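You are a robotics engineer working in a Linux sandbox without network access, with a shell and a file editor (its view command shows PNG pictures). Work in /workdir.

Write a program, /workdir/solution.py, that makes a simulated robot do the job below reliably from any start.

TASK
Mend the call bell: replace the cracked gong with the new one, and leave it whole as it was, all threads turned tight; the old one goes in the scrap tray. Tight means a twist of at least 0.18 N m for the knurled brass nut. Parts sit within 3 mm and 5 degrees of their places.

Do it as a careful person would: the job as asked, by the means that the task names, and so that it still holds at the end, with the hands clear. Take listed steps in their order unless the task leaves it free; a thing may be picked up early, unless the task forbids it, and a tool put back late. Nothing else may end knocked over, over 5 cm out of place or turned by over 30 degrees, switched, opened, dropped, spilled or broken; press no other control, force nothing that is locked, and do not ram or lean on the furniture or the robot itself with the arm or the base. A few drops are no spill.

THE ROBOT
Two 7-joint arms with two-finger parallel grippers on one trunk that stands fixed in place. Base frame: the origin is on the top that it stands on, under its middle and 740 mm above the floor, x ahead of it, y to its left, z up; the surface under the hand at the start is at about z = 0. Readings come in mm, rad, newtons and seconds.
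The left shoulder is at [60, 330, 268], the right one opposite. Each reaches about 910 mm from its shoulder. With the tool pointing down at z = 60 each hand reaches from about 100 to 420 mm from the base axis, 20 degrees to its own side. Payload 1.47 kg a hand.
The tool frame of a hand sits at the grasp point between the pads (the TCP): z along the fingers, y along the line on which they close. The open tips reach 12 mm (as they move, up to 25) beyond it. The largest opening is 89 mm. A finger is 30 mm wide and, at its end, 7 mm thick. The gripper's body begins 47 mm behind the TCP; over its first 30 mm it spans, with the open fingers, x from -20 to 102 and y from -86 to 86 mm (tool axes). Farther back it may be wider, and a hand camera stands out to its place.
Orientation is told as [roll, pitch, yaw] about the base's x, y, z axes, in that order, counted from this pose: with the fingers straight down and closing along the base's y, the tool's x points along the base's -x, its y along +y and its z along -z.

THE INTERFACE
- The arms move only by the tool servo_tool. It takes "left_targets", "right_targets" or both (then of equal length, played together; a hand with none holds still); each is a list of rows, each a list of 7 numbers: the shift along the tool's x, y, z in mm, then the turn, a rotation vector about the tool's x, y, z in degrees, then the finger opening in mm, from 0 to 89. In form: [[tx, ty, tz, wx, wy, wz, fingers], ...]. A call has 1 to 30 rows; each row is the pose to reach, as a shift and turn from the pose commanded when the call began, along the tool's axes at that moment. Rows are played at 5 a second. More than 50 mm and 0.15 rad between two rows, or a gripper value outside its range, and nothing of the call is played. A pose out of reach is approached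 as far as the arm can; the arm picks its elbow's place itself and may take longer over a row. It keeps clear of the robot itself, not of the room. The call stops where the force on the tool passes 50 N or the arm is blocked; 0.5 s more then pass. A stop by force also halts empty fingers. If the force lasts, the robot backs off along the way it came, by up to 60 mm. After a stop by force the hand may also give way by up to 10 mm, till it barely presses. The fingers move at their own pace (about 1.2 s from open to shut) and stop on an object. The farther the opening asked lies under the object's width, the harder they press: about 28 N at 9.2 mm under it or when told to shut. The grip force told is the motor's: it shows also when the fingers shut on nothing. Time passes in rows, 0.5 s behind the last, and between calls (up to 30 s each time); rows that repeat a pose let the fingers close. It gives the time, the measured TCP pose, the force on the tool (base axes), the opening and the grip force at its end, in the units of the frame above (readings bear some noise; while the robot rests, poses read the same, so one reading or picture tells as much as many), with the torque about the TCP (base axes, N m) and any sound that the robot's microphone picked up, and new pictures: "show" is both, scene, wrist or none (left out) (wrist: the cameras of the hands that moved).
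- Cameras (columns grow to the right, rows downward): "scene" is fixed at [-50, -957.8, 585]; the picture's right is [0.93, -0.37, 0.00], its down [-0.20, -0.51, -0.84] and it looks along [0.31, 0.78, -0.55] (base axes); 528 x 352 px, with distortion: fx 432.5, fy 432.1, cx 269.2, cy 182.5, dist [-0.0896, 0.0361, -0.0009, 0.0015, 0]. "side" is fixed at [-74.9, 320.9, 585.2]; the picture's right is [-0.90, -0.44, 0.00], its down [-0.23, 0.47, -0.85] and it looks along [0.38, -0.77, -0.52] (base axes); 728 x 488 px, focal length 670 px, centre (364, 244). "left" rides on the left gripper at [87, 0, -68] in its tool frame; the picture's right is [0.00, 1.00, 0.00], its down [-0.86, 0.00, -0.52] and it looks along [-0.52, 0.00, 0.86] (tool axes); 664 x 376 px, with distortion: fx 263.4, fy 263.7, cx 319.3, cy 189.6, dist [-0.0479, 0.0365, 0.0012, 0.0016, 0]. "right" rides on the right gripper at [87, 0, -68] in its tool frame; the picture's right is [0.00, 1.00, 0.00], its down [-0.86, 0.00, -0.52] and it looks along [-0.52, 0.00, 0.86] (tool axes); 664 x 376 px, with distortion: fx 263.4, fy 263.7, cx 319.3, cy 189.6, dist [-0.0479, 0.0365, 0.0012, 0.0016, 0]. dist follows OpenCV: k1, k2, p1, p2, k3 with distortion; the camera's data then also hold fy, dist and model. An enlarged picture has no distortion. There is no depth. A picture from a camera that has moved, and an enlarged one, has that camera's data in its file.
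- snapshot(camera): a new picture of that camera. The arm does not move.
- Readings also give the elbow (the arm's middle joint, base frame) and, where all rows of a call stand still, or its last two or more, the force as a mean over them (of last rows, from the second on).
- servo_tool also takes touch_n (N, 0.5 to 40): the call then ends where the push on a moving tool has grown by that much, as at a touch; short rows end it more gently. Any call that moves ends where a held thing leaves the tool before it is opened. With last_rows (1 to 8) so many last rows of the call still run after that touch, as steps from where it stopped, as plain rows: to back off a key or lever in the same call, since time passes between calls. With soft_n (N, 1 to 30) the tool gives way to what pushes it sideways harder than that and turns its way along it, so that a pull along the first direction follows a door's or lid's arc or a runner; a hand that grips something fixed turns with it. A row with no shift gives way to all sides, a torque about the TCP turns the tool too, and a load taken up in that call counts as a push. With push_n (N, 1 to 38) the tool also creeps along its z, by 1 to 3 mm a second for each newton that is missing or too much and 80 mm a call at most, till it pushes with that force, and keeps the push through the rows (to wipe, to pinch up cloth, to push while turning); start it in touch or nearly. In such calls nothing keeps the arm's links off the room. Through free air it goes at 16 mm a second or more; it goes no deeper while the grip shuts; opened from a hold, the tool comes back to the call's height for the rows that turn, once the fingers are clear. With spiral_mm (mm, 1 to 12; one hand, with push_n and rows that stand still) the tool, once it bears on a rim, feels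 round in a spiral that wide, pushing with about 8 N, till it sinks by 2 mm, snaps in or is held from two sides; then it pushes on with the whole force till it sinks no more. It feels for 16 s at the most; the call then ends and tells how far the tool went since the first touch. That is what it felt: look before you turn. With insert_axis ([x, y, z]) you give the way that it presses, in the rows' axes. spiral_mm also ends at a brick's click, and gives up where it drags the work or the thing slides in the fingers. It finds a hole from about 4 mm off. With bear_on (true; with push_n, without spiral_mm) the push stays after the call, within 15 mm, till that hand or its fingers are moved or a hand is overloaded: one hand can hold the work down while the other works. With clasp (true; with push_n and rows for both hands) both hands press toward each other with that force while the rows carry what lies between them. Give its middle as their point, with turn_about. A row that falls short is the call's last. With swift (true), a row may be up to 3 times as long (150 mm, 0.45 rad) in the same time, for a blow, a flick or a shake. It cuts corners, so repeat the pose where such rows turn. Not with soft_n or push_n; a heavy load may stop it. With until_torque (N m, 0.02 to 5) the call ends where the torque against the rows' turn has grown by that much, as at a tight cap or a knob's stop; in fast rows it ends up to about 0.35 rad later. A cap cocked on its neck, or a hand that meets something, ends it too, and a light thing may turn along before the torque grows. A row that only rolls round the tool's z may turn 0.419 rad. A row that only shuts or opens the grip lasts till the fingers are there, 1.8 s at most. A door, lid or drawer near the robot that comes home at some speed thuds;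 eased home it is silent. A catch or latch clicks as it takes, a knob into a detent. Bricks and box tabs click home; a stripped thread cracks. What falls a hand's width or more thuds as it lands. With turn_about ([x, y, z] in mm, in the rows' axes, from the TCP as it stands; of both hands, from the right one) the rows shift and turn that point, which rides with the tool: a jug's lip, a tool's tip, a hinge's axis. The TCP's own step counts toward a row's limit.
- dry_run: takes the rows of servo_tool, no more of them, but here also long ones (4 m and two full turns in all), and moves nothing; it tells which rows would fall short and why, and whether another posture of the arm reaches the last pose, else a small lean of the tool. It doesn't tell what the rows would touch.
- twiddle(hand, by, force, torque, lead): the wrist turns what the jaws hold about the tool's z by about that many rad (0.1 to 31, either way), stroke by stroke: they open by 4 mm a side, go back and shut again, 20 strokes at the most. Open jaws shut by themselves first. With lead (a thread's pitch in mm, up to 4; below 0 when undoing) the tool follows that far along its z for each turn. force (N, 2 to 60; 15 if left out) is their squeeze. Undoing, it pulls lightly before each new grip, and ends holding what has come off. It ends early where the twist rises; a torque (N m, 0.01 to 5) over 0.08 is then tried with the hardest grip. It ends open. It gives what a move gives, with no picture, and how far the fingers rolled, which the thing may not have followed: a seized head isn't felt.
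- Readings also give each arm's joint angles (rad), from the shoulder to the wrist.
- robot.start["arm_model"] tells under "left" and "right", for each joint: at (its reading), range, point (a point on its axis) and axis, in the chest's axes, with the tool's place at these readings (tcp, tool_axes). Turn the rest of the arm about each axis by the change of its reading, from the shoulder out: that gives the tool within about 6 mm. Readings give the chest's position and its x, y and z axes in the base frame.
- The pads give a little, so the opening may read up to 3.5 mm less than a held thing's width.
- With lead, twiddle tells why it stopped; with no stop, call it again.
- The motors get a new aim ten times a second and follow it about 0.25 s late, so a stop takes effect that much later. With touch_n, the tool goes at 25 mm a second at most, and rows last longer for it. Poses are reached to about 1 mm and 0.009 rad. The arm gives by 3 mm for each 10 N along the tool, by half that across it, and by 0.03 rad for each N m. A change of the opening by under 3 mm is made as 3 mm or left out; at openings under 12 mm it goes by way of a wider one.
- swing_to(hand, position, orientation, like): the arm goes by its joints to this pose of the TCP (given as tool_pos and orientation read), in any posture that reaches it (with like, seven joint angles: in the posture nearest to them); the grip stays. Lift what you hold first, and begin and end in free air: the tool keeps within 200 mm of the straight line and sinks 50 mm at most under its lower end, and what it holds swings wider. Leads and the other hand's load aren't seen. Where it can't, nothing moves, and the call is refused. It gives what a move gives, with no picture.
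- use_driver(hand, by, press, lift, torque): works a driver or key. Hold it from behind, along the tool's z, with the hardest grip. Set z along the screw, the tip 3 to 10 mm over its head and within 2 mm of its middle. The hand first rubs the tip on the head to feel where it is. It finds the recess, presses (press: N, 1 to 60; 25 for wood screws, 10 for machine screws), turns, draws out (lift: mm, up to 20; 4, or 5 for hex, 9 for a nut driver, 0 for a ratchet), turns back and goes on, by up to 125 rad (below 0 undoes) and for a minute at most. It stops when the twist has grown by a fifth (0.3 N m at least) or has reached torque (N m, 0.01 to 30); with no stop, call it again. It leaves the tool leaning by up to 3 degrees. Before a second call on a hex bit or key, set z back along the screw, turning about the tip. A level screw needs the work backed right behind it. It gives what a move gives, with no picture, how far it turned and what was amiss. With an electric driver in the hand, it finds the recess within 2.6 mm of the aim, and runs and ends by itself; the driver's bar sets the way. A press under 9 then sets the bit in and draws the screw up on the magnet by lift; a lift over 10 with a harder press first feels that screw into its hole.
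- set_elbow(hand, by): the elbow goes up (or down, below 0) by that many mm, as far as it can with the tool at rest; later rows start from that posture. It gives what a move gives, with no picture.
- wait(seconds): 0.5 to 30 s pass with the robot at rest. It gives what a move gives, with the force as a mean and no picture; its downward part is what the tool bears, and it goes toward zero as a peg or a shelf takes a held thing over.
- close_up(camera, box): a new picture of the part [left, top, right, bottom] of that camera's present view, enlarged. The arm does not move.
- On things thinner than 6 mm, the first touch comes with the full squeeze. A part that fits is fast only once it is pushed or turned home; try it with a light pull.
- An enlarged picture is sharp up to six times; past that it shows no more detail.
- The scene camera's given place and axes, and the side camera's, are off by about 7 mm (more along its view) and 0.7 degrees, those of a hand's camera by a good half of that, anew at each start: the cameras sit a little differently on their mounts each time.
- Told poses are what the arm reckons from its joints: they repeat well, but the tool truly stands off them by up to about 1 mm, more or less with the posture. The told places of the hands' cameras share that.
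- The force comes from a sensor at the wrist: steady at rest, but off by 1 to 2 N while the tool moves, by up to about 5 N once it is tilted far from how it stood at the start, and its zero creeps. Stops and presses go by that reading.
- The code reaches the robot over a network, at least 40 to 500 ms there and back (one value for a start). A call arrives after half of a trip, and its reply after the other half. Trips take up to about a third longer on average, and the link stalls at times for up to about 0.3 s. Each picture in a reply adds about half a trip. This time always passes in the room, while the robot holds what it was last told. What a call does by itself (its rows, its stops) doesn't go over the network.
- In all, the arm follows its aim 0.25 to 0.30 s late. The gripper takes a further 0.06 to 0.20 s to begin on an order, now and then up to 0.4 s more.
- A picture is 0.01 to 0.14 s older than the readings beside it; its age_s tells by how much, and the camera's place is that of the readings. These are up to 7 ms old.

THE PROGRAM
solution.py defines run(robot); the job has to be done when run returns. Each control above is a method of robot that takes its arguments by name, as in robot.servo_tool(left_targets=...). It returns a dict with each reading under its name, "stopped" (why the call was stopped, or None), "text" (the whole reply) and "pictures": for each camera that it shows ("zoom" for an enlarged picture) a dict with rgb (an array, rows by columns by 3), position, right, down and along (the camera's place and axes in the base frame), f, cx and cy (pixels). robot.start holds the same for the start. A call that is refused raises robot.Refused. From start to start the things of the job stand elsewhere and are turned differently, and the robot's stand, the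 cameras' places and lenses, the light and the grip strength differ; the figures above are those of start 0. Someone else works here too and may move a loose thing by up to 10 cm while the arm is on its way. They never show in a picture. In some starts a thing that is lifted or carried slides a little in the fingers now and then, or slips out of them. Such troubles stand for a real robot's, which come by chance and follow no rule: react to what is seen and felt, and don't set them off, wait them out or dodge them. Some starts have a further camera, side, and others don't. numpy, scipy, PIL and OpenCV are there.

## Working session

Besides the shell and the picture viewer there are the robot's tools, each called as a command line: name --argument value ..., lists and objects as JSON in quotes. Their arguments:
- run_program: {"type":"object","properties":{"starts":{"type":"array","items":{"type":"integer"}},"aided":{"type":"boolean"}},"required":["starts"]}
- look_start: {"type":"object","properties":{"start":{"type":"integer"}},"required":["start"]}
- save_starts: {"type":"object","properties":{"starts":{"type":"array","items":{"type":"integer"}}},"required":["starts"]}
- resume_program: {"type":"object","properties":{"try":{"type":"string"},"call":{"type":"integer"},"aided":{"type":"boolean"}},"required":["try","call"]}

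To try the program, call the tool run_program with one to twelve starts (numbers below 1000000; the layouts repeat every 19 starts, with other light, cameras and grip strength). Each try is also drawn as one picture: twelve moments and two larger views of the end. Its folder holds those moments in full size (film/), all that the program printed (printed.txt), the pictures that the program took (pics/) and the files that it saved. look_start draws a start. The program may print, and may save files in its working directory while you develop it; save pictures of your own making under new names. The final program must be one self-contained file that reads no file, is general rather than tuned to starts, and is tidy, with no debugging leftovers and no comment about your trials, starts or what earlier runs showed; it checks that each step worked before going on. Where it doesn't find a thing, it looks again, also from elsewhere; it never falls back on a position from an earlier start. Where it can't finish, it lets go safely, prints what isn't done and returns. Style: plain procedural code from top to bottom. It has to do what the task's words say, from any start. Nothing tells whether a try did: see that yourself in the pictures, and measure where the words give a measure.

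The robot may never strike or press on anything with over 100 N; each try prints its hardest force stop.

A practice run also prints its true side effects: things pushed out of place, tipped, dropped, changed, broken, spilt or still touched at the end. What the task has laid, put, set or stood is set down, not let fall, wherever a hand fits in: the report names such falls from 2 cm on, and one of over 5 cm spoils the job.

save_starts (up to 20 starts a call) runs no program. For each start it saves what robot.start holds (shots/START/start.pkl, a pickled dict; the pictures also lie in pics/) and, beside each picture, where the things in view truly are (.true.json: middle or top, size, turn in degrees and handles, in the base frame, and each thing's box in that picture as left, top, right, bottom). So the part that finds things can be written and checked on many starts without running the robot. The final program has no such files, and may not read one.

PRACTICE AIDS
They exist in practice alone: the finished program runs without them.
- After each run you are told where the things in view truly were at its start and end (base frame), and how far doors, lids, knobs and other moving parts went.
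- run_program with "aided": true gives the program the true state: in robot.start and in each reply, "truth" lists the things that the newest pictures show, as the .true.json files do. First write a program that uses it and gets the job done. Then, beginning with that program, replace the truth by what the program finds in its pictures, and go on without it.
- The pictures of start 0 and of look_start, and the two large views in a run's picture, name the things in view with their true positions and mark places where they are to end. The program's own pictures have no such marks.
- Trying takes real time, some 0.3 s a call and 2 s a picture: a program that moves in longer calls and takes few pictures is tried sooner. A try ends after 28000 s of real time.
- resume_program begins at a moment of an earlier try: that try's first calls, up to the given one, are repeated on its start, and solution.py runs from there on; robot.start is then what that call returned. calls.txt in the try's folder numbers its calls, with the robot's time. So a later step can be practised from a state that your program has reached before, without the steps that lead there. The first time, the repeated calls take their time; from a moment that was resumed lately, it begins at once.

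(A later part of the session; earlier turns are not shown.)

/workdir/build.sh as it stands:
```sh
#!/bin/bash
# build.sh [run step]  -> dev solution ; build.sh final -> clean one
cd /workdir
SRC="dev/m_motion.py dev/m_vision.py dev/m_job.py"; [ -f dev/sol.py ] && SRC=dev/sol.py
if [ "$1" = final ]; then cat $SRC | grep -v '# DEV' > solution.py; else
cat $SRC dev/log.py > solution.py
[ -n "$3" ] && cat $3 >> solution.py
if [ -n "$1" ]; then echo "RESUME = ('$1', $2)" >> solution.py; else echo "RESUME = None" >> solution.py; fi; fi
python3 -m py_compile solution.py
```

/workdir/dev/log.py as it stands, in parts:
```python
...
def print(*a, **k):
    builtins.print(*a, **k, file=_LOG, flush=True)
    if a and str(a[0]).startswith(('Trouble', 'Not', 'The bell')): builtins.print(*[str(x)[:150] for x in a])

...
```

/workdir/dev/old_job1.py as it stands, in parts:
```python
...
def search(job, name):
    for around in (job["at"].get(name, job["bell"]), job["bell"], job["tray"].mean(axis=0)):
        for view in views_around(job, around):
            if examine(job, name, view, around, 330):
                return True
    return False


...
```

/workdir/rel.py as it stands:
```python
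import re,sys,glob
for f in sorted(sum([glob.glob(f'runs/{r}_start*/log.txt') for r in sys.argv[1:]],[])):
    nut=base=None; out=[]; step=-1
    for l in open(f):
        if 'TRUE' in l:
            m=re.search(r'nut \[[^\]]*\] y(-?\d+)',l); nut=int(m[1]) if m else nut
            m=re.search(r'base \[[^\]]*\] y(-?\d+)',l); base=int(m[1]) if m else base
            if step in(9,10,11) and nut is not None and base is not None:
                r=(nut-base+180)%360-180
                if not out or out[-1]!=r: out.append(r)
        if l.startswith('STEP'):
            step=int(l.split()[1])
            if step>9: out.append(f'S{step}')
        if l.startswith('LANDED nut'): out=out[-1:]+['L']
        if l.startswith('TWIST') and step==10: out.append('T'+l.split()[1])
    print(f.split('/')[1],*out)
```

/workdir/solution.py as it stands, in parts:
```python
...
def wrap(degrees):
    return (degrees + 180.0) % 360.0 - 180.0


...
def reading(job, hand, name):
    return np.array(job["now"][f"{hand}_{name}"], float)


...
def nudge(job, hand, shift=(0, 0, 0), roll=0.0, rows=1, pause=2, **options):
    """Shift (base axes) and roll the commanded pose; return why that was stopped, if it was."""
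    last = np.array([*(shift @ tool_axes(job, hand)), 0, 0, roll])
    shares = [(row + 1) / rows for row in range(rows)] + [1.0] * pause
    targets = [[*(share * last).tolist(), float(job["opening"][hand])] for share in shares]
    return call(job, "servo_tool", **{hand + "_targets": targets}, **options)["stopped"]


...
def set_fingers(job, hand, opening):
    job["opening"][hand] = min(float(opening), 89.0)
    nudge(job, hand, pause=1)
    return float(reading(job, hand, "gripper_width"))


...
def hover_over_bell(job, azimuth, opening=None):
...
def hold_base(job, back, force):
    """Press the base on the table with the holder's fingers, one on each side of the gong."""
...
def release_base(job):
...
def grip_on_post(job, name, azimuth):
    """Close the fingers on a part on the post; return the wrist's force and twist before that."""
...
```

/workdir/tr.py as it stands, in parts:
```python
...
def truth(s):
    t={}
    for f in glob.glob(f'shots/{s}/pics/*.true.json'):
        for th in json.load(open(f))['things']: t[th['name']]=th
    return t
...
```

```bash
cd /workdir && sed -n '/#36 /,$p' runs/061_start324/log.txt | cut -c1-150
```

```text
   #36 se r t980 268.7 -431.2 129.8 -101.8 -0.0 F 0.3 0.1 -0.5 Tz 0.0 w 40.7 g 0 | 
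   #37 close_up {'camera': 'right', 'box': [223, 81, 405, 263]}
BELL [ 268.56 -431.14] 0.74 -0.06
   #38 snapshot {'camera': 'right'}
   #39 se r t982 268.7 -431.5 130.2 -83.4 -0.2 F 0.3 -0.2 -0.6 Tz 0.01 w 40.7 g 0 | 
   #40 se r t985 268.9 -430.6 83.7 -83.5 -0.2 F 0.1 -0.2 -1.0 Tz 0.01 w 40.7 g 0 | 
   #41 close_up {'camera': 'right', 'box': [200, 93, 429, 322]}
BELL [ 268.57 -431.49] 0.57 -0.05
   #42 se r t987 268.1 -431.3 84.3 -83.5 0.5 F 0.4 -0.2 -0.9 Tz 0.0 w 40.7 g 0 | 
   #43 se r t989 269.0 -432.2 84.2 -84.0 0.6 F 2.6 0.0 -0.6 Tz -0.01 w 26.0 g 28 | 
      TRUE red collar [270, -432, 51] y-102 t0
   #44 se r t990 269.0 -432.1 84.2 -85.0 0.5 F 1.6 -2.5 1.1 Tz 0.19 w 26.0 g 28 | 
   #45 se r t992 269.0 -432.0 84.2 -86.4 0.3 F 1.9 -2.7 1.2 Tz 0.19 w 26.0 g 28 | 
   #46 se r t994 269.0 -431.8 84.2 -87.8 0.3 F 0.3 -0.6 2.8 Tz 0.2 w 26.0 g 28 | 
      TRUE nut [269, -431, 61] y37 t0
   #47 se r t995 268.6 -431.8 83.6 -88.4 0.3 F 0.3 -0.2 -0.7 Tz 0.01 w 40.7 g 0 | 
   #48 snapshot {'camera': 'right'}
   #49 se r t997 268.3 -431.8 83.6 -83.4 0.2 F 0.4 -0.4 -0.8 Tz 0.01 w 40.7 g 0 | 
   #50 se r t998 269.2 -431.3 83.6 -83.4 -0.1 F 0.4 -0.3 -0.9 Tz 0.01 w 40.7 g 0 | 
      TRUE nut [269, -431, 61] y38 t0
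   #51 close_up {'camera': 'right', 'box': [201, 93, 429, 322]}
BELL [ 268.48 -431.84] 0.54 -0.14
   #52 se r t1000 268.2 -431.7 84.7 -83.9 -0.1 F 0.0 -0.2 -0.9 Tz 0.01 w 40.7 g 0 | 
   #53 se r t1002 268.7 -431.8 84.9 -83.9 0.2 F 2.4 0.3 -0.9 Tz 0.02 w 26.0 g 28 | 
   #54 se r t1003 268.5 -431.7 84.9 -85.1 0.1 F 4.1 0.6 0.5 Tz 0.19 w 26.0 g 28 | 
      TRUE nut [269, -431, 61] y37 t0
   #55 se r t1005 268.5 -431.6 84.9 -86.7 0.1 F 4.1 0.7 0.5 Tz 0.22 w 26.0 g 28 | 
      TRUE red collar [270, -432, 51] y-103 t0
   #56 se r t1006 268.5 -432.0 84.9 -88.1 -0.2 F 2.8 1.9 1.8 Tz 0.2 w 26.0 g 28 | 
      TRUE nut [269, -432, 61] y37 t0; cap [269, -432, 77] y-94 t0; base [269, -432, 40] y-89 t0
   #57 se r t1008 268.4 -431.8 84.8 -89.3 -0.2 F 3.7 0.8 0.4 Tz 0.18 w 26.0 g 28 | 
   #58 se r t1010 268.4 -432.0 84.8 -90.8 -0.1 F 2.5 1.9 1.6 Tz 0.18 w 26.0 g 27 | 
   #59 se r t1011 268.5 -431.8 84.8 -92.5 -0.1 F 1.8 -2.3 1.3 Tz 0.15 w 26.0 g 28 | 
   #60 se r t1013 268.4 -431.9 84.9 -94.3 0.2 F 2.2 -2.4 1.6 Tz 0.12 w 26.0 g 28 | 
      TRUE red collar [269, -432, 51] y-103 t0
   #61 se r t1014 268.3 -431.7 84.8 -95.7 -0.1 F 4.8 0.2 0.8 Tz 0.13 w 25.6 g 28 | 
      TRUE nut [269, -432, 61] y36 t0
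   #62 se r t1016 268.3 -431.9 84.8 -97.1 0.2 F 2.9 1.3 2.3 Tz 0.1 w 25.6 g 28 | 
   #63 se r t1018 268.3 -431.8 84.8 -98.7 0.0 F 3.3 2.3 2.4 Tz 0.09 w 25.6 g 28 | 
   #64 se r t1019 268.3 -431.9 84.8 -100.3 -0.1 F 1.3 -0.9 -0.6 Tz 0.06 w 25.6 g 28 | 
   #65 se r t1021 268.2 -431.9 84.8 -101.8 -0.2 F 3.5 1.8 -0.8 Tz 0.06 w 25.2 g 28 | 
   #66 se r t1022 268.3 -432.1 84.8 -103.6 -0.2 F 3.6 1.7 -0.7 Tz 0.0 w 25.2 g 28 | 
      TRUE nut [269, -432, 61] y37 t0
   #67 se r t1024 268.3 -431.8 84.8 -104.8 -0.1 F 2.5 -2.2 -0.7 Tz 0.05 w 24.8 g 28 | 
   #68 se r t1026 268.2 -431.9 84.8 -106.2 -0.1 F 0.3 -0.9 -0.6 Tz 0.14 w 24.8 g 28 | 
      TRUE nut [269, -432, 61] y36 t0
   #69 se r t1027 268.2 -432.0 84.8 -107.7 -0.2 F 2.9 2.0 -0.5 Tz 0.18 w 24.8 g 28 | 
      TRUE gong [269, -431, 34] y-162 t0
   #70 se r t1029 268.2 -431.8 83.8 -107.8 0.2 F 0.1 -0.5 -0.8 Tz 0.0 w 40.7 g 0 | 
   #71 snapshot {'camera': 'right'}
   #72 se r t1031 268.2 -431.5 84.0 -119.6 0.0 F 0.7 -0.4 -0.7 Tz 0.0 w 40.7 g 0 | 
   #73 se r t1032 268.7 -432.2 84.1 -119.6 -0.3 F 0.4 -0.5 -0.6 Tz 0.01 w 40.7 g 0 | 
   #74 close_up {'camera': 'right', 'box': [201, 93, 429, 321]}
BELL [ 268.57 -431.73] 0.53 0.01
   #75 se r t1034 268.1 -431.9 83.9 -119.6 -0.2 F 0.4 -0.5 -0.5 Tz 0.02 w 25.6 g 28 | 
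      TRUE gong [269, -431, 34] y-161 t0
   #76 se r t1036 268.0 -432.1 84.0 -118.4 -0.3 F 0.3 -0.7 -0.4 Tz -0.12 w 25.6 g 28 | 
      TRUE nut [269, -432, 61] y37 t0
   #77 se r t1038 268.0 -432.2 84.0 -117.1 -0.2 F 0.4 -0.7 -0.5 Tz -0.08 w 25.6 g 28 | 
   #78 se r t1039 268.0 -432.3 84.0 -115.4 -0.2 F 0.2 -0.6 -0.8 Tz -0.07 w 25.6 g 28 | 
   #79 se r t1041 268.1 -432.4 84.2 -113.9 -0.2 F 0.2 -0.7 -0.8 Tz -0.06 w 25.6 g 28 | 
   #80 se r t1042 268.1 -432.5 84.2 -112.3 -0.2 F 0.3 -0.5 -0.7 Tz -0.05 w 25.2 g 28 | 
   #81 se r t1044 268.1 -432.5 84.2 -110.7 -0.2 F 0.3 -0.6 -0.7 Tz -0.01 w 25.2 g 28 | 
   #82 se r t1046 268.1 -432.6 84.2 -109.5 -0.2 F 0.6 -0.7 -0.9 Tz -0.04 w 25.2 g 28 | 
   #83 se r t1047 268.2 -432.5 84.2 -108.0 -0.1 F -2.0 -2.7 -0.6 Tz -0.06 w 24.8 g 28 | 
   #84 se r t1049 268.2 -432.6 84.2 -106.5 -0.1 F 0.2 -0.6 -0.9 Tz -0.13 w 24.8 g 28 | 
      TRUE red collar [269, -432, 51] y-102 t0
   #85 se r t1050 268.2 -432.8 84.2 -105.1 -0.1 F 0.3 -0.7 -1.1 Tz -0.17 w 24.8 g 28 | 
      TRUE nut [269, -432, 61] y38 t0
   #86 se r t1052 268.3 -432.7 84.1 -103.6 0.0 F 0.1 -0.2 -0.9 Tz -0.21 w 24.8 g 28 | 
   #87 se r t1053 268.3 -432.9 84.1 -102.2 0.0 F 0.2 -0.9 -0.9 Tz -0.23 w 24.8 g 27 | 
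      TRUE gong [269, -431, 34] y-160 t0; red collar [269, -432, 51] y-101 t0; nut [269, -432, 61] y39 t0
   #88 se r t1055 268.3 -432.7 84.1 -100.8 0.1 F 0.2 -0.5 -1.0 Tz -0.27 w 25.2 g 28 | 
   #89 se r t1057 268.3 -432.9 84.1 -99.1 0.1 F 0.3 -0.7 -1.0 Tz -0.29 w 25.2 g 28 | 
      TRUE red collar [269, -432, 51] y-100 t0; nut [269, -432, 61] y40 t0
   #90 se r t1058 268.4 -432.6 84.1 -97.8 0.3 F -0.6 -4.9 -0.9 Tz -0.21 w 25.2 g 28 | 
      TRUE nut [269, -432, 61] y41 t0; cap [269, -432, 77] y-93 t0
   #91 se r t1060 268.4 -432.8 84.1 -96.2 0.0 F 0.4 -0.2 -0.6 Tz -0.25 w 25.2 g 28 | 
      TRUE gong [269, -431, 34] y-159 t0; red collar [269, -432, 51] y-99 t0; nut [269, -432, 61] y42 t0
   #92 se r t1061 267.8 -432.0 84.2 -95.6 -0.0 F 0.3 -0.2 -0.7 Tz 0.0 w 41.2 g 0 | 
   #93 snapshot {'camera': 'right'}
   #94 se r t1064 257.0 -490.8 200.2 -101.7 -0.1 F 0.1 -0.3 -0.9 Tz 0.01 w 41.2 g 0 | 
   #95 se l t1066 274.9 -397.8 48.4 -101.6 66.7 F 0.8 -1.5 0.2 Tz -0.12 w 72.0 g 0 | 
   #96 se l t1068 285.5 -355.4 121.9 -101.6 68.0 F 0.5 -1.6 0.1 Tz -0.08 w 72.0 g 0 | 
   #97 sw l t1071 225.1 -44.8 249.3 -89.2 62.4 F 0.3 -1.3 0.4 Tz 0.01 w 72.0 g 0 | 
   #98 sw l t1074 224.7 -44.1 247.9 -66.3 36.9 F 0.3 -0.8 0.1 Tz 0.02 w 72.0 g 0 | 
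   #99 sw l t1077 238.0 177.0 340.3 -40.7 0.7 F 0.3 -1.2 -0.1 Tz 0.01 w 72.0 g 0 | 
```

```bash
cd /workdir; for r in 049_start118 049_start119; do echo "== $r"; grep TWIST runs/$r/log.txt | tr '\n' ' '; sed -n '/^STEP 10/,/^STEP 11/p' runs/$r/log.txt | grep -v "close_up\|BELL\|LANE\| sw " | cut -c1-130 | tail -n +6 | head -n -4; done
```

```text
== 049_start118
TWIST 0.13 TWIST 0.03 TWIST 0.31 TWIST 0.37    #235 se l t742 274.9 -298.4 35.1 -99.4 66.9 F -0.1 0.1 1.0 Tz 0.01 w 66.0 g 0 | stopped in row 12 (left hand): touch
   #236 se l t743 275.0 -298.5 35.0 -99.5 67.1 F -0.4 1.5 4.1 Tz -0.03 w 66.3 g 1 | 
   #237 se l t745 275.1 -298.6 34.8 -99.6 67.3 F -0.4 3.4 8.4 Tz -0.06 w 66.8 g 2 | 
   #238 se l t746 275.3 -298.6 34.7 -99.6 67.5 F -0.9 3.4 10.8 Tz -0.07 w 66.8 g 2 | 
   #239 se l t748 275.3 -298.6 34.6 -99.7 67.6 F -1.2 4.2 12.4 Tz -0.09 w 66.8 g 2 | 
   #240 se l t749 275.3 -298.6 34.6 -99.7 67.8 F -0.3 2.3 12.7 Tz -0.08 w 67.1 g 3 | 
   #241 se r t752 268.9 -330.7 130.2 -99.4 -0.1 F 0.0 -0.8 0.5 Tz -0.01 w 41.6 g 0 | 
   #243 se r t754 269.4 -330.3 129.9 -81.4 0.1 F 0.2 -0.8 0.5 Tz -0.01 w 41.6 g 0 | 
   #244 se r t757 269.2 -330.5 83.6 -81.5 0.1 F 0.1 -0.7 0.5 Tz -0.01 w 41.6 g 0 | 
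   #246 se r t759 269.5 -330.5 83.8 -81.4 0.1 F 0.7 -1.4 1.4 Tz -0.01 w 25.2 g 28 | 
   #247 se r t760 269.6 -330.6 83.7 -84.2 0.1 F 0.0 -1.3 0.5 Tz 0.3 w 25.2 g 28 | 
      TRUE red collar [270, -330, 51] y-8 t0; nut [269, -330, 61] y64 t0; base [269, -330, 40] y-101 t0
   #248 se r t762 269.4 -330.5 83.7 -84.4 0.0 F 0.1 -0.8 0.5 Tz -0.01 w 41.1 g 0 | 
TWIST 0.31
   #249 se r t763 269.5 -331.0 83.9 -81.7 0.1 F 0.0 -0.8 0.5 Tz -0.01 w 41.1 g 0 | 
   #250 se r t765 269.4 -331.0 84.0 -81.2 0.1 F 0.0 -0.7 0.4 Tz -0.01 w 41.1 g 0 | 
   #252 se r t767 269.6 -331.0 84.0 -81.2 -0.1 F 0.1 -0.9 0.4 Tz -0.01 w 24.7 g 28 | 
   #253 se r t768 269.5 -330.7 84.0 -83.7 0.0 F 1.6 -0.3 0.3 Tz 0.23 w 24.7 g 28 | 
      TRUE nut [269, -330, 61] y63 t0
   #254 se r t770 269.5 -330.6 84.0 -86.9 0.0 F -0.1 -0.2 0.3 Tz 0.36 w 25.2 g 28 | 
      TRUE nut [269, -330, 61] y61 t0
   #255 se r t772 269.4 -330.5 84.0 -87.3 -0.1 F 0.2 -0.6 0.5 Tz -0.01 w 41.1 g 0 | 
      TRUE red collar [270, -330, 51] y-9 t0
TWIST 0.37
== 049_start119
TWIST 0.1 TWIST 0.03 TWIST 0.29 TWIST 0.27    #233 se l t688 274.3 -346.4 34.4 -100.5 67.0 F -0.1 -0.1 0.7 Tz 0.0 w 65.9 g 1 | stopped in row 13 (left hand): touch
   #234 se l t689 274.5 -346.5 34.3 -100.6 67.1 F -0.6 1.5 3.7 Tz -0.01 w 66.3 g 1 | 
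   #235 se l t691 274.7 -346.6 34.2 -100.7 67.4 F -0.5 2.1 7.3 Tz -0.07 w 66.7 g 2 | 
   #236 se l t692 274.8 -346.6 34.1 -100.7 67.5 F -0.9 3.9 10.3 Tz -0.1 w 66.7 g 2 | 
   #237 se l t693 274.9 -346.8 33.9 -100.8 67.7 F -0.6 3.6 12.3 Tz -0.13 w 67.1 g 3 | 
   #238 se l t695 274.8 -346.8 33.9 -100.8 67.7 F -0.7 3.5 12.5 Tz -0.11 w 67.1 g 3 | 
   #239 se l t696 274.8 -346.7 33.9 -100.7 67.8 F 0.4 1.1 11.4 Tz -0.11 w 66.7 g 2 | 
   #240 se r t699 267.8 -378.9 130.0 -100.8 -0.1 F 0.2 0.6 -0.3 Tz 0.0 w 41.7 g 0 | 
   #242 se r t701 268.2 -378.6 130.1 -82.5 -0.1 F 0.4 0.5 -0.2 Tz -0.01 w 41.7 g 0 | 
   #243 se r t704 267.9 -378.9 83.7 -82.5 -0.1 F 0.2 0.3 -0.1 Tz 0.0 w 41.7 g 0 | 
   #245 se r t706 267.8 -378.9 83.9 -82.5 -0.1 F -0.3 0.1 0.0 Tz -0.01 w 25.7 g 28 | 
   #246 se r t707 267.8 -378.9 83.9 -85.5 -0.1 F 0.0 0.0 0.1 Tz 0.02 w 25.4 g 28 | 
   #247 se r t708 267.8 -378.7 83.9 -88.6 -0.1 F 0.7 1.0 -0.9 Tz 0.08 w 25.0 g 28 | 
      TRUE nut [268, -380, 61] y-91 t0
   #248 se r t710 267.9 -378.8 83.9 -91.3 -0.1 F 0.3 0.5 -0.4 Tz 0.17 w 25.0 g 28 | 
   #249 se r t711 267.9 -378.8 83.9 -94.2 -0.1 F -0.3 0.3 -0.2 Tz 0.21 w 25.0 g 28 | 
      TRUE nut [268, -380, 61] y-93 t0
   #250 se r t713 268.0 -378.7 83.9 -97.1 -0.1 F 1.1 0.6 0.0 Tz 0.19 w 25.0 g 28 | 
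      TRUE red collar [267, -380, 51] y-84 t0; nut [268, -380, 61] y-95 t0
   #251 se r t714 268.1 -378.7 83.8 -100.2 -0.2 F -1.7 3.6 0.9 Tz 0.29 w 25.4 g 28 | 
      TRUE nut [268, -380, 61] y-97 t0
   #252 se r t716 268.0 -378.6 83.8 -100.8 0.2 F 0.1 0.6 -0.3 Tz 0.0 w 41.3 g 0 | 
      TRUE gong [268, -380, 34] y-114 t0
TWIST 0.29
   #253 se r t717 268.0 -378.8 83.9 -82.6 -0.1 F 0.1 0.5 -0.4 Tz -0.01 w 41.3 g 0 | 
   #254 se r t718 268.0 -378.8 84.0 -82.6 -0.1 F 0.1 0.6 -0.5 Tz -0.01 w 41.3 g 0 | 
      TRUE gong [268, -380, 34] y-113 t0
   #256 se r t720 267.8 -378.8 84.0 -82.6 -0.1 F -1.0 0.7 -0.5 Tz 0.0 w 26.1 g 28 | 
   #257 se r t722 267.8 -378.7 84.0 -85.2 0.0 F -0.2 0.1 -0.5 Tz 0.1 w 25.7 g 28 | 
      TRUE gong [268, -380, 34] y-114 t0
   #258 se r t723 267.9 -378.4 84.0 -88.5 -0.0 F -0.1 0.1 0.1 Tz 0.08 w 25.7 g 28 | 
   #259 se r t725 268.0 -378.2 84.0 -91.6 0.0 F 0.8 1.1 -0.4 Tz 0.04 w 25.4 g 28 | 
   #260 se r t726 268.1 -378.3 84.0 -94.5 0.0 F 0.4 0.0 -0.3 Tz 0.06 w 25.0 g 28 | 
   #261 se r t728 268.1 -378.1 84.0 -97.2 0.0 F 0.9 1.2 0.1 Tz 0.2 w 25.0 g 28 | 
   #262 se r t729 268.2 -378.2 83.9 -100.0 0.0 F -0.5 0.0 0.5 Tz 0.23 w 25.0 g 28 | 
      TRUE red collar [267, -380, 51] y-85 t0
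   #263 se r t730 268.3 -378.0 83.9 -103.0 0.0 F 1.5 0.7 -0.2 Tz 0.26 w 25.4 g 28 | 
      TRUE nut [268, -380, 61] y-98 t0
   #264 se r t732 268.4 -378.2 83.9 -106.0 -0.1 F -1.0 0.7 0.6 Tz 0.24 w 25.7 g 28 | 
   #265 se r t733 268.5 -378.1 83.8 -109.1 -0.1 F -0.4 0.2 0.2 Tz 0.2 w 25.7 g 28 | 
      TRUE red collar [267, -380, 51] y-86 t0; nut [268, -380, 61] y-99 t0
   #266 se r t735 268.4 -378.1 83.8 -112.3 -0.2 F 3.5 2.3 0.1 Tz 0.18 w 26.1 g 28 | 
   #267 se r t736 268.5 -378.1 83.8 -115.4 0.1 F 2.6 1.9 -0.1 Tz 0.19 w 26.1 g 28 | 
   #268 se r t738 268.3 -378.5 83.8 -118.1 0.0 F 0.4 -0.9 0.4 Tz 0.07 w 26.1 g 28 | 
      TRUE gong [268, -380, 34] y-115 t0
   #269 se r t739 268.3 -378.5 83.9 -118.7 0.0 F 0.4 0.3 0.0 Tz 0.0 w 41.0 g 0 | 
      TRUE nut [268, -380, 61] y-100 t0
TWIST 0.27
   #270 se r t741 257.0 -437.7 199.8 -100.5 -0.1 F 0.2 0.5 -0.3 Tz -0.01 w 41.0 g 0 | 
```

```bash
cd /workdir && for f in runs/03[0-6]_start*/log.txt runs/049*/log.txt runs/057*/log.txt; do echo -n "$(echo $f | cut -d/ -f2) "; grep TWIST $f | cut -d' ' -f2 | tr '\n' ' '; echo; done | awk 'NF>1'
```

```text
030_start57 0.13 0.01 
030_start58 0.04 0.27 0.28 
030_start59 0.09 
030_start61 0.08 0.26 0.28 
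030_start63 0.1 0.02 0.22 0.24 
030_start64 0.1 0.01 0.28 0.27 
030_start66 0.1 0.03 
030_start69 0.11 0.01 0.27 0.26 
030_start70 0.17 0.01 0.26 0.28 
030_start71 0.13 0.0 0.27 0.25 
030_start72 0.06 
030_start73 0.09 0.25 0.27 
031_start57 0.17 0.03 0.26 0.25 
031_start63 0.1 0.3 0.29 
031_start66 0.07 0.27 0.22 0.29 
031_start67 0.15 0.01 0.31 0.34 0.33 0.32 0.33 0.32 0.35 0.32 0.36 0.34 0.31 0.33 0.34 0.35 0.32 0.37 0.35 0.37 0.36 0.34 
031_start71 0.1 0.23 0.31 0.28 
031_start72 0.1 0.0 0.27 0.28 
034_start78 0.13 0.03 
034_start79 0.12 0.01 0.25 0.27 
034_start84 0.14 0.02 
034_start85 0.12 0.03 
034_start86 0.13 0.02 0.29 0.26 
034_start93 0.11 0.02 
035_start78 0.12 0.03 0.26 0.29 
035_start85 0.13 0.02 0.32 0.29 
035_start86 0.13 0.03 
036_start86 0.28 0.27 
049_start114 0.12 0.02 0.26 0.32 
049_start115 0.11 0.03 0.26 0.28 
049_start117 0.17 0.02 0.26 0.26 
049_start118 0.13 0.03 0.31 0.37 
049_start119 0.1 0.03 0.29 0.27 
049_start120 0.14 0.02 0.27 0.29 
049_start121 0.11 0.01 0.29 0.27 
049_start122 0.14 0.02 0.31 0.27 
049_start124 0.11 0.02 0.25 0.29 
049_start128 0.13 0.03 0.23 0.28 0.31 
057_start229 0.12 0.02 0.26 0.27 
057_start305 0.13 0.04 0.23 0.26 0.28 
```

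```bash
cd /workdir && cat > rel2.py <<'EOF'
import re,sys,glob
for f in sorted(sum([glob.glob(f'runs/{r}_start*/log.txt') for r in sys.argv[1:]],[])):
    Y={}; step=-1; land=None; pts=[]; ext={}
    def rel(k='nut'): return (Y[k]-Y['base']+180)%360-180
    for l in open(f):
        if 'TRUE' in l:
            for part in l.split('TRUE')[1].split(';'):
                m=re.match(r'\s*(.*?) \[[^\]]*\] y(-?\d+)',part); Y[m[1]]=int(m[2])
            if step==10 and pts and land is not None and pts[-1][2]: pts[-1][0]=(rel()-land+180)%360-180
        elif l.startswith('STEP'):
            step=int(l.split()[1])
            if step in(10,11) and land is not None: ext[step]=(rel('nut'),rel('red collar'),rel('gong'),Y['base'])
        elif l.startswith('LANDED nut'): land=rel(); b0=Y['base']
        elif step==10 and land is not None and ' se ' in l:
            m=re.search(r'Tz (\S+) w (\S+) g (\d+)',l)
            if pts: pts[-1][2]=False
            if float(m[2])<28: pts.append([(rel()-land+180)%360-180,float(m[1]),True])
        elif step==10 and l.startswith('TWIST'): pts.append([None,None,False])
    if len(ext)==2:
        print(f.split('/')[1],'base drag',ext[10][3]-b0,'d nut/collar/gong',[b-a for a,b in zip(ext[10],ext[11])][:3],' '.join('|' if a is None else f'{a}:{round(100*t)}' for a,t,_ in pts))
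EOF
python3 rel2.py 049 057 03?
```

```text
030_start58 base drag 6 d nut/collar/gong [-7, -2, -1] -5:1 -8:21 -9:25 -10:24 -10:21 -10:21 -11:21 -11:18 -11:14 -11:12 -11:9 -11:5 -11:4 | -11:-4 -11:4 -11:18 -12:26 |
030_start61 base drag 1 d nut/collar/gong [-8, -6, -3] -4:0 -4:22 -4:13 -4:14 -5:13 -5:9 -5:6 -5:-1 -5:14 -5:25 -7:24 -8:24 -8:23 | -9:1 -9:22 -9:20 -10:21 -10:18 -10:14 -10:10 -10:10 -10:4 -10:1 -10:16 -11:24 -11:27 |
030_start63 base drag 2 d nut/collar/gong [-8, -4, -2] -3:0 -5:19 -6:18 -6:20 -7:22 -7:11 -7:16 -7:11 -7:8 -7:-3 -7:14 -8:18 -9:21 | -9:1 -8:24 -9:23 -9:23 -10:20 -10:19 -10:15 -10:13 -10:10 -10:5 -10:2 -10:9 -11:23 |
030_start64 base drag -7 d nut/collar/gong [-10, -5, -2] -1:0 -2:9 -2:8 -2:5 -2:-1 -2:8 -3:18 -5:18 -6:21 -8:28 | -8:-1 -8:20 -9:15 -9:13 -9:12 -9:4 -9:5 -9:4 -9:19 -10:26 -10:24 -11:26 -11:24 |
030_start69 base drag -1 d nut/collar/gong [-13, -6, -2] 0:6 0:8 0:17 -2:31 -4:23 -6:28 -8:32 -8:34 -9:33 -10:29 -10:27 -10:20 -11:25 | -11:7 -11:23 -11:18 -11:16 -11:11 -11:5 -11:23 -11:34 -11:30 -12:32 -12:32 -13:25 -13:26 |
030_start70 base drag -2 d nut/collar/gong [-8, -3, -1] -4:2 -7:25 -9:26 -9:25 -10:19 -10:19 -11:16 -11:10 -11:15 -11:12 -11:6 -11:1 -11:3 | -11:-3 -11:15 -12:26 |
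030_start71 base drag -14 d nut/collar/gong [-18, -6, -3] 12:0 11:6 8:9 6:11 4:16 2:18 1:26 -1:26 -2:28 -2:24 -3:26 -3:22 -4:24 | -4:0 -4:19 -4:12 -4:15 -4:11 -4:8 -4:7 -4:21 -5:26 -5:26 -5:20 -5:21 -6:24 |
030_start73 base drag -9 d nut/collar/gong [-12, -5, -2] 2:3 -1:14 -3:22 -3:16 -4:18 -4:13 -4:15 -4:11 -4:8 -4:1 -5:15 -5:25 -7:26 | -7:3 -8:28 -9:27 -9:25 -10:22 -9:26 -9:18 -9:18 -10:13 -10:9 -10:8 -10:-1 -10:14 |
031_start57 base drag 9 d nut/collar/gong [-12, -6, -4] 3:2 1:14 -2:17 -3:17 -3:14 -4:15 -4:11 -4:12 -4:6 -4:2 -4:5 -4:16 -5:24 | -5:1 -6:23 -7:24 -7:20 -8:21 -8:18 -8:14 -9:15 -9:13 -9:11 -9:5 -9:0 -9:8 |
031_start63 base drag 2 d nut/collar/gong [-7, -4, -2] -3:-1 -3:14 -3:10 -3:6 -3:1 -3:7 -4:14 -5:20 -7:25 -8:29 | -8:0 -9:19 -9:15 -9:13 -9:13 -9:9 -9:-1 -9:9 -9:20 -10:28 |
031_start66 base drag -4 d nut/collar/gong [-10, -6, -2] -64:1 -66:19 -67:27 -69:12 -69:15 -69:15 -69:15 -70:15 -70:22 -70:20 -71:24 -71:26 -72:19 | -71:1 -72:19 -72:18 -73:20 -72:19 -73:19 -73:14 -73:10 -73:9 -73:0 -73:13 -73:21 -73:15 | -73:0 -73:17 -74:18 -74:18 -74:8 -74:15 -74:15 -74:28 |
031_start71 base drag 0 d nut/collar/gong [-15, -3, -1] 7:3 4:8 1:13 -1:20 -4:24 -5:23 -4:22 -5:25 -5:18 -5:20 -6:14 -6:12 -6:8 | -6:-1 -6:0 -6:14 -6:27 -7:33 | -7:0 -7:-3 -7:12 -7:25 -8:29 |
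031_start72 base drag 0 d nut/collar/gong [-13, -4, -2] -59:1 -62:12 -62:11 -62:10 -63:8 -63:8 -63:0 -63:12 -64:17 -65:17 -68:27 -69:19 -70:26 | -70:2 -71:28 |
034_start79 base drag 0 d nut/collar/gong [-17, -6, -3] 4:0 1:7 -1:14 -2:10 -2:11 -2:6 -2:4 -2:3 -2:11 -4:15 -6:25 -8:25 -9:24 | -9:0 -10:24 -10:21 -11:16 -11:23 -11:17 -12:15 -12:14 -12:11 -12:4 -12:0 -12:15 -12:26 |
034_start86 base drag 0 d nut/collar/gong [-16, -5, -3] 4:-11 2:-1 -1:5 -2:4 -2:7 -3:3 -3:-1 -3:0 -3:-4 -3:7 -5:12 -7:16 -9:20 | -9:-4 -9:19 -10:16 -10:14 -11:14 -11:12 -11:7 -11:7 -12:4 -12:2 -12:-2 -12:1 -12:13 |
035_start78 base drag 1 d nut/collar/gong [-7, -3, -1] -3:2 -5:21 -7:26 -8:22 -8:21 -9:21 -9:15 -9:14 -9:11 -9:9 -9:7 -9:7 -9:0 | -9:-3 -9:16 -9:26 -10:28 |
035_start85 base drag 0 d nut/collar/gong [-6, -2, 0] 8:-3 5:18 3:31 | 3:-3 2:23 2:27 |
036_start86 base drag -1 d nut/collar/gong [-15, -6, -3] 4:-2 1:8 0:8 0:6 0:5 0:4 0:3 -1:12 -3:13 -5:14 -7:26 -9:27 | -9:1 -9:23 -9:19 -10:18 -10:14 -10:14 -10:11 -10:8 -10:3 -10:0 -10:12 -11:19 -11:25 |
049_start114 base drag 1 d nut/collar/gong [-10, -4, -1] 0:0 0:8 -1:16 -3:23 -5:23 -7:26 -7:27 -8:24 -8:22 -8:17 -8:21 -8:13 -9:19 | -9:1 -9:11 -9:9 -9:6 -9:4 -9:20 -9:24 -10:32 |
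049_start115 base drag 2 d nut/collar/gong [-7, -4, -2] -4:0 -4:11 -4:9 -4:5 -4:1 -4:9 -5:18 -6:22 -8:25 -8:17 -9:22 -9:21 -10:21 | -10:-1 -10:19 -10:16 -10:15 -10:14 -10:7 -10:5 -10:-2 -11:12 -11:27 |
049_start117 base drag -10 d nut/collar/gong [-16, -5, -3] 7:0 4:8 3:10 2:9 2:7 2:0 2:10 1:11 -1:22 -3:17 -5:23 -7:26 -8:25 | -8:0 -8:22 -8:22 -9:9 -8:17 -8:13 -8:16 -8:10 -8:6 -8:-4 -9:15 -9:24 -9:25 |
049_start118 base drag -12 d nut/collar/gong [-6, -2, 0] 10:-1 7:30 | 7:-1 6:23 4:36 |
049_start119 base drag -3 d nut/collar/gong [-9, -3, -2] 9:-1 9:2 8:8 8:17 6:21 4:19 2:29 | 2:0 2:10 2:8 2:4 2:6 2:20 2:23 1:26 1:24 0:20 0:18 0:19 0:7 |
049_start120 base drag 1 d nut/collar/gong [-17, -5, -2] 7:-1 4:5 1:12 1:6 1:6 0:5 0:4 0:10 -2:15 -4:17 -6:23 -6:26 -7:24 | -7:0 -8:22 -8:22 -9:19 -9:19 -9:18 -9:16 -9:8 -9:6 -9:-1 -9:9 -10:20 -10:28 |
049_start121 base drag -8 d nut/collar/gong [-19, -5, -3] 7:0 4:5 1:11 -2:13 -5:21 -6:22 -8:29 | -8:0 -8:13 -9:6 -8:-1 -8:8 -9:19 -9:26 -10:26 -10:24 -11:23 -11:22 -11:18 -12:15 |
049_start122 base drag -6 d nut/collar/gong [-16, -5, -2] 5:-1 5:7 2:11 0:15 -2:23 -4:18 -6:25 -8:32 | -8:2 -8:14 -8:13 -8:8 -8:7 -8:6 -8:19 -9:28 -9:26 -10:24 -10:22 -11:22 -11:20 |
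049_start124 base drag -13 d nut/collar/gong [-14, -3, -2] 6:1 3:7 0:11 -2:19 -1:12 -2:13 -2:9 -2:7 -2:-1 -2:7 -3:13 -4:25 -6:23 | -6:0 -8:29 |
049_start128 base drag -7 d nut/collar/gong [-9, -3, -2] -1:3 -4:16 -7:23 -7:22 -8:22 -8:20 -9:19 -9:16 -9:13 -9:11 -9:11 -9:5 -9:-1 | -9:-2 -9:16 -9:27 | -9:-4 -9:12 -9:20 -10:30 |
057_start229 base drag -1 d nut/collar/gong [-17, -6, -3] 6:-2 6:4 6:0 4:5 2:7 0:12 -3:14 -4:18 -7:25 -8:21 -8:25 -9:21 -9:19 | -9:1 -10:20 -10:17 -10:13 -11:11 -11:10 -11:4 -11:1 -11:4 -11:15 -11:22 -12:18 -11:25 |
057_start305 base drag -11 d nut/collar/gong [-9, -6, -3] -3:2 -5:23 -6:24 -6:22 -7:17 -7:20 -7:15 -7:19 -8:12 -8:9 -8:2 -8:12 -8:20 | -8:5 -8:28 -9:28 -10:28 -10:25 -11:20 -11:19 -11:20 -12:15 -11:10 -11:8 -11:6 -11:4 | -11:2 -11:21 -11:30 |
```

```bash
cd /workdir && cat > dev/xu.py <<'EOF'

def experiment(job, index):
    robot, hand = job["robot"], job["worker"]
    hold_base(job, 20, 13)
    hover_over_bell(job, job["azimuth"], 41)
    def rel():
        return int(wrap(robot.truth['knurled brass nut'][1] - robot.truth['black bell base'][1] - LAND))
    for step, limit in ((-3, 0.6), (-3, 0.6), (3, 0.275), (3, 0.275), (3, 0.275)):
        _, idle = grip_on_post(job, "nut", job["azimuth"] + 18 * np.sign(step))
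        curve = [f'{rel()}:']
        for _ in range(12):
            nudge(job, hand, roll=step, rows=2)
            t = np.sign(step) * (reading(job, hand, "ft_torque")[2] - idle)
            curve.append(f'{rel()}:{round(100 * t)}')
            if t > limit: break
        set_fingers(job, hand, 41)
        builtins.print('tighten' if step > 0 else 'loosen', *curve)
    release_base(job)
    raise SystemExit
EOF
grep "STEP 11" runs/049_start118/log.txt runs/049_start119/log.txt; ./build.sh runs/049_start118 11 dev/xu.py && echo "LAND = 158" >> solution.py
```

```text
runs/049_start118/log.txt:STEP 11 fit_cap after call 261
runs/049_start119/log.txt:STEP 11 fit_cap after call 275
```

resume_program --try "049_start118" --call 261 --aided true

```text
start 118: the program ran to its end; ended at 956 s after 103 calls; force stops 0; side effects: none; picture: runs/062_start118/film.png
truly, at the start (base frame, mm): gong middle [340.0, -224.0, 13.0], turned -38.0 degrees; red collar middle [270.0, -330.0, 51.0], turned -90.0 degrees; knurled brass nut middle [270.0, -330.0, 61.0], turned -90.0 degrees; cream plunger cap middle [270.0, -330.0, 77.0], turned -90.0 degrees; cracked gong middle [270.0, -330.0, 34.0], turned -90.0 degrees; scrap top [286.0, -509.0, 4.0], turned -121.0 degrees; call bell leaflet middle [514.0, -418.0, 133.0], turned -91.0 degrees; brown cover frame middle [300.0, 45.0, 5.0], turned -3.0 degrees; scrap tray middle [286.0, -509.0, 15.0], turned -121.0 degrees; green fuse carrier middle [390.0, 200.0, 11.0], turned -91.0 degrees; red lens middle [310.0, 175.0, 6.0], turned -90.0 degrees; black bell base middle [270.0, -330.0, 40.0], turned -90.0 degrees
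truly, at the end (base frame, mm): gong middle [270.0, -330.0, 34.0], turned -51.0 degrees; red collar middle [270.0, -331.0, 51.0], turned -10.0 degrees; knurled brass nut middle [269.0, -331.0, 61.0], turned 60.0 degrees; cream plunger cap middle [347.0, -395.0, 7.0], turned -71.0 degrees; cracked gong middle [283.0, -508.0, 17.0], turned -67.0 degrees; scrap top [286.0, -509.0, 4.0], turned -121.0 degrees; black bell base middle [269.0, -331.0, 40.0], turned -101.0 degrees; scrap tray middle [286.0, -509.0, 15.0], turned -121.0 degrees; call bell leaflet middle [514.0, -418.0, 133.0], turned -91.0 degrees; brown fan knob middle [195.0, 175.0, 7.0], turned -92.0 degrees; brown cover frame middle [300.0, 45.0, 5.0], turned -3.0 degrees; green fuse carrier middle [390.0, 200.0, 11.0], turned -91.0 degrees
loosen 4: 6:20 9:16 12:14 15:3 18:0 21:3 24:2 28:4 31:4 34:3 37:2 40:2
loosen 40: 43:3 46:2 49:1 52:1 55:1 58:1 61:1 64:1 67:2 70:1 73:0 76:-1
tighten 76: 73:1 71:0 67:2 64:1 61:0 58:3 55:-1 52:2 49:2 47:-1 43:2 41:1
tighten 41: 38:3 35:2 32:0 29:2 26:3 23:3 20:3 17:4 14:6 12:14 9:16 8:22
tighten 8: 6:19 4:20 3:16 3:31
```

```bash
cd /workdir; cat > rel3.py <<'EOF'
import re,sys,glob
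for f in sorted(sum([glob.glob(f'runs/{r}_start*/log.txt') for r in sys.argv[1:]],[])):
    Y={}; step=-1; pts=[]
    def rel(k='nut'): return (Y[k]-Y['base']+180)%360-180
    for l in open(f):
        if 'TRUE' in l:
            for part in l.split('TRUE')[1].split(';'):
                m=re.match(r'\s*(.*?) \[[^\]]*\] y(-?\d+)',part); Y[m[1]]=int(m[2])
            if step==4 and pts: pts[-1][0]=rel()
        elif l.startswith('STEP'): step=int(l.split()[1])
        elif step==4 and ' se ' in l:
            m=re.search(r'Tz (\S+) w (\S+) g (\d+)',l)
            if float(m[2])<28: pts.append([rel(),float(m[1])])
        elif step==4 and l.startswith('TWIST'): break
    print(f.split('/')[1],' '.join(f'{a}:{round(-100*t)}' for a,t in pts))
EOF
python3 rel3.py 049 057
```

```text
049_start114 0:0 0:5 0:5 2:12 6:8 10:4 14:1 18:2 22:0 26:-1
049_start115 0:1 4:10 8:4 12:1 16:1 20:0 24:-1 28:0 32:0 36:0
049_start117 0:-2 0:-1 1:16 5:8 9:5 13:1 17:2 21:1 25:2 29:2
049_start118 0:-1 4:12 8:8 12:3 16:2 20:1 24:2 28:2 32:2 36:2
049_start119 0:-3 3:10 8:6 12:3 16:3 20:3 24:2 28:-1 32:2 36:3
049_start120 0:0 0:0 0:14 4:10 8:6 12:2 16:3 20:3 24:2 28:2
049_start121 0:0 3:10 8:7 12:3 16:2 20:2 24:2 28:1 32:1 36:2
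049_start122 0:-2 0:2 0:2 1:12 5:7 9:2 14:2 17:1 21:1 25:1
049_start124 0:-1 0:11 0:4 0:12 3:10 7:8 11:4 15:3 19:3 23:3
049_start128 0:-1 0:10 0:4 0:7 2:12 6:8 10:6 14:1 18:0 22:2
057_start229 0:2 4:12 8:8 12:3 16:3 20:3 24:2 28:3 32:3 36:3
057_start305 0:-1 4:12 8:6 12:3 16:2 21:0 25:2 29:3 33:2 37:2
```

```bash
cd /workdir && sed -i 's/for step, limit in .*/for step, limit in [(3, 0.275)] * 12:/' dev/xu.py && ./build.sh runs/049_start118 11 dev/xu.py && echo "LAND = 158" >> solution.py
```

```text
(no output)
```

resume_program --try "049_start118" --call 261 --aided true

```text
start 118: the program ran to its end; ended at 1104 s after 205 calls; force stops 0; side effects: none; picture: runs/063_start118/film.png
truly, at the start (base frame, mm): gong middle [340.0, -224.0, 13.0], turned -38.0 degrees; red collar middle [270.0, -330.0, 51.0], turned -90.0 degrees; knurled brass nut middle [270.0, -330.0, 61.0], turned -90.0 degrees; cream plunger cap middle [270.0, -330.0, 77.0], turned -90.0 degrees; cracked gong middle [270.0, -330.0, 34.0], turned -90.0 degrees; scrap top [286.0, -509.0, 4.0], turned -121.0 degrees; call bell leaflet middle [514.0, -418.0, 133.0], turned -91.0 degrees; brown cover frame middle [300.0, 45.0, 5.0], turned -3.0 degrees; scrap tray middle [286.0, -509.0, 15.0], turned -121.0 degrees; green fuse carrier middle [390.0, 200.0, 11.0], turned -91.0 degrees; red lens middle [310.0, 175.0, 6.0], turned -90.0 degrees; black bell base middle [270.0, -330.0, 40.0], turned -90.0 degrees
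truly, at the end (base frame, mm): gong middle [268.0, -334.0, 34.0], turned -62.0 degrees; red collar middle [268.0, -334.0, 51.0], turned -26.0 degrees; knurled brass nut middle [267.0, -334.0, 61.0], turned 35.0 degrees; cream plunger cap middle [347.0, -395.0, 7.0], turned -71.0 degrees; cracked gong middle [283.0, -508.0, 17.0], turned -67.0 degrees; scrap top [286.0, -509.0, 4.0], turned -121.0 degrees; black bell base middle [267.0, -334.0, 40.0], turned -106.0 degrees; scrap tray middle [286.0, -509.0, 15.0], turned -121.0 degrees; call bell leaflet middle [514.0, -418.0, 133.0], turned -91.0 degrees; brown fan knob middle [195.0, 175.0, 7.0], turned -92.0 degrees; brown cover frame middle [300.0, 45.0, 5.0], turned -3.0 degrees; green fuse carrier middle [390.0, 200.0, 11.0], turned -91.0 degrees
tighten 4: 3:20 3:34
tighten 3: 3:16 3:27 2:25 2:27 1:16 1:16 1:22 0:15 0:7 0:11 0:3 0:1
tighten 0: 0:3 0:16 1:15 -2:21 -5:25 -6:29
tighten -6: -6:10 -6:7 -6:-1 -6:11 -6:21 -7:26 -8:23 -8:25 -9:25 -9:21 -9:18 -9:16
tighten -9: -9:14 -10:12 -10:6 -10:1 -10:8 -10:19 -10:26 -11:24 -11:26 -11:20 -11:20 -11:17
tighten -11: -11:16 -11:16 -11:12 -11:2 -11:0 -11:9 -12:24 -12:29
tighten -12: -12:20 -12:18 -13:13 -13:1 -13:2 -13:7 -13:19 -13:30
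tighten -13: -13:20 -13:13 -13:15 -13:9 -13:6 -13:1 -14:15 -14:26 -13:33
tighten -13: -13:19 -14:19 -14:13 -14:5 -14:6 -14:-2 -14:12 -14:25 -14:30
tighten -14: -14:23 -15:17 -15:15 -15:12 -15:9 -15:7 -15:3 -15:18 -15:29
tighten -15: -15:20 -16:20 -16:18 -16:10 -16:9 -16:7 -16:-1 -16:17 -16:30
tighten -16: -16:25 -16:13 -15:18 -16:15 -16:11 -16:8 -16:-2 -16:11 -16:24 -16:27 -17:27 -17:27
```

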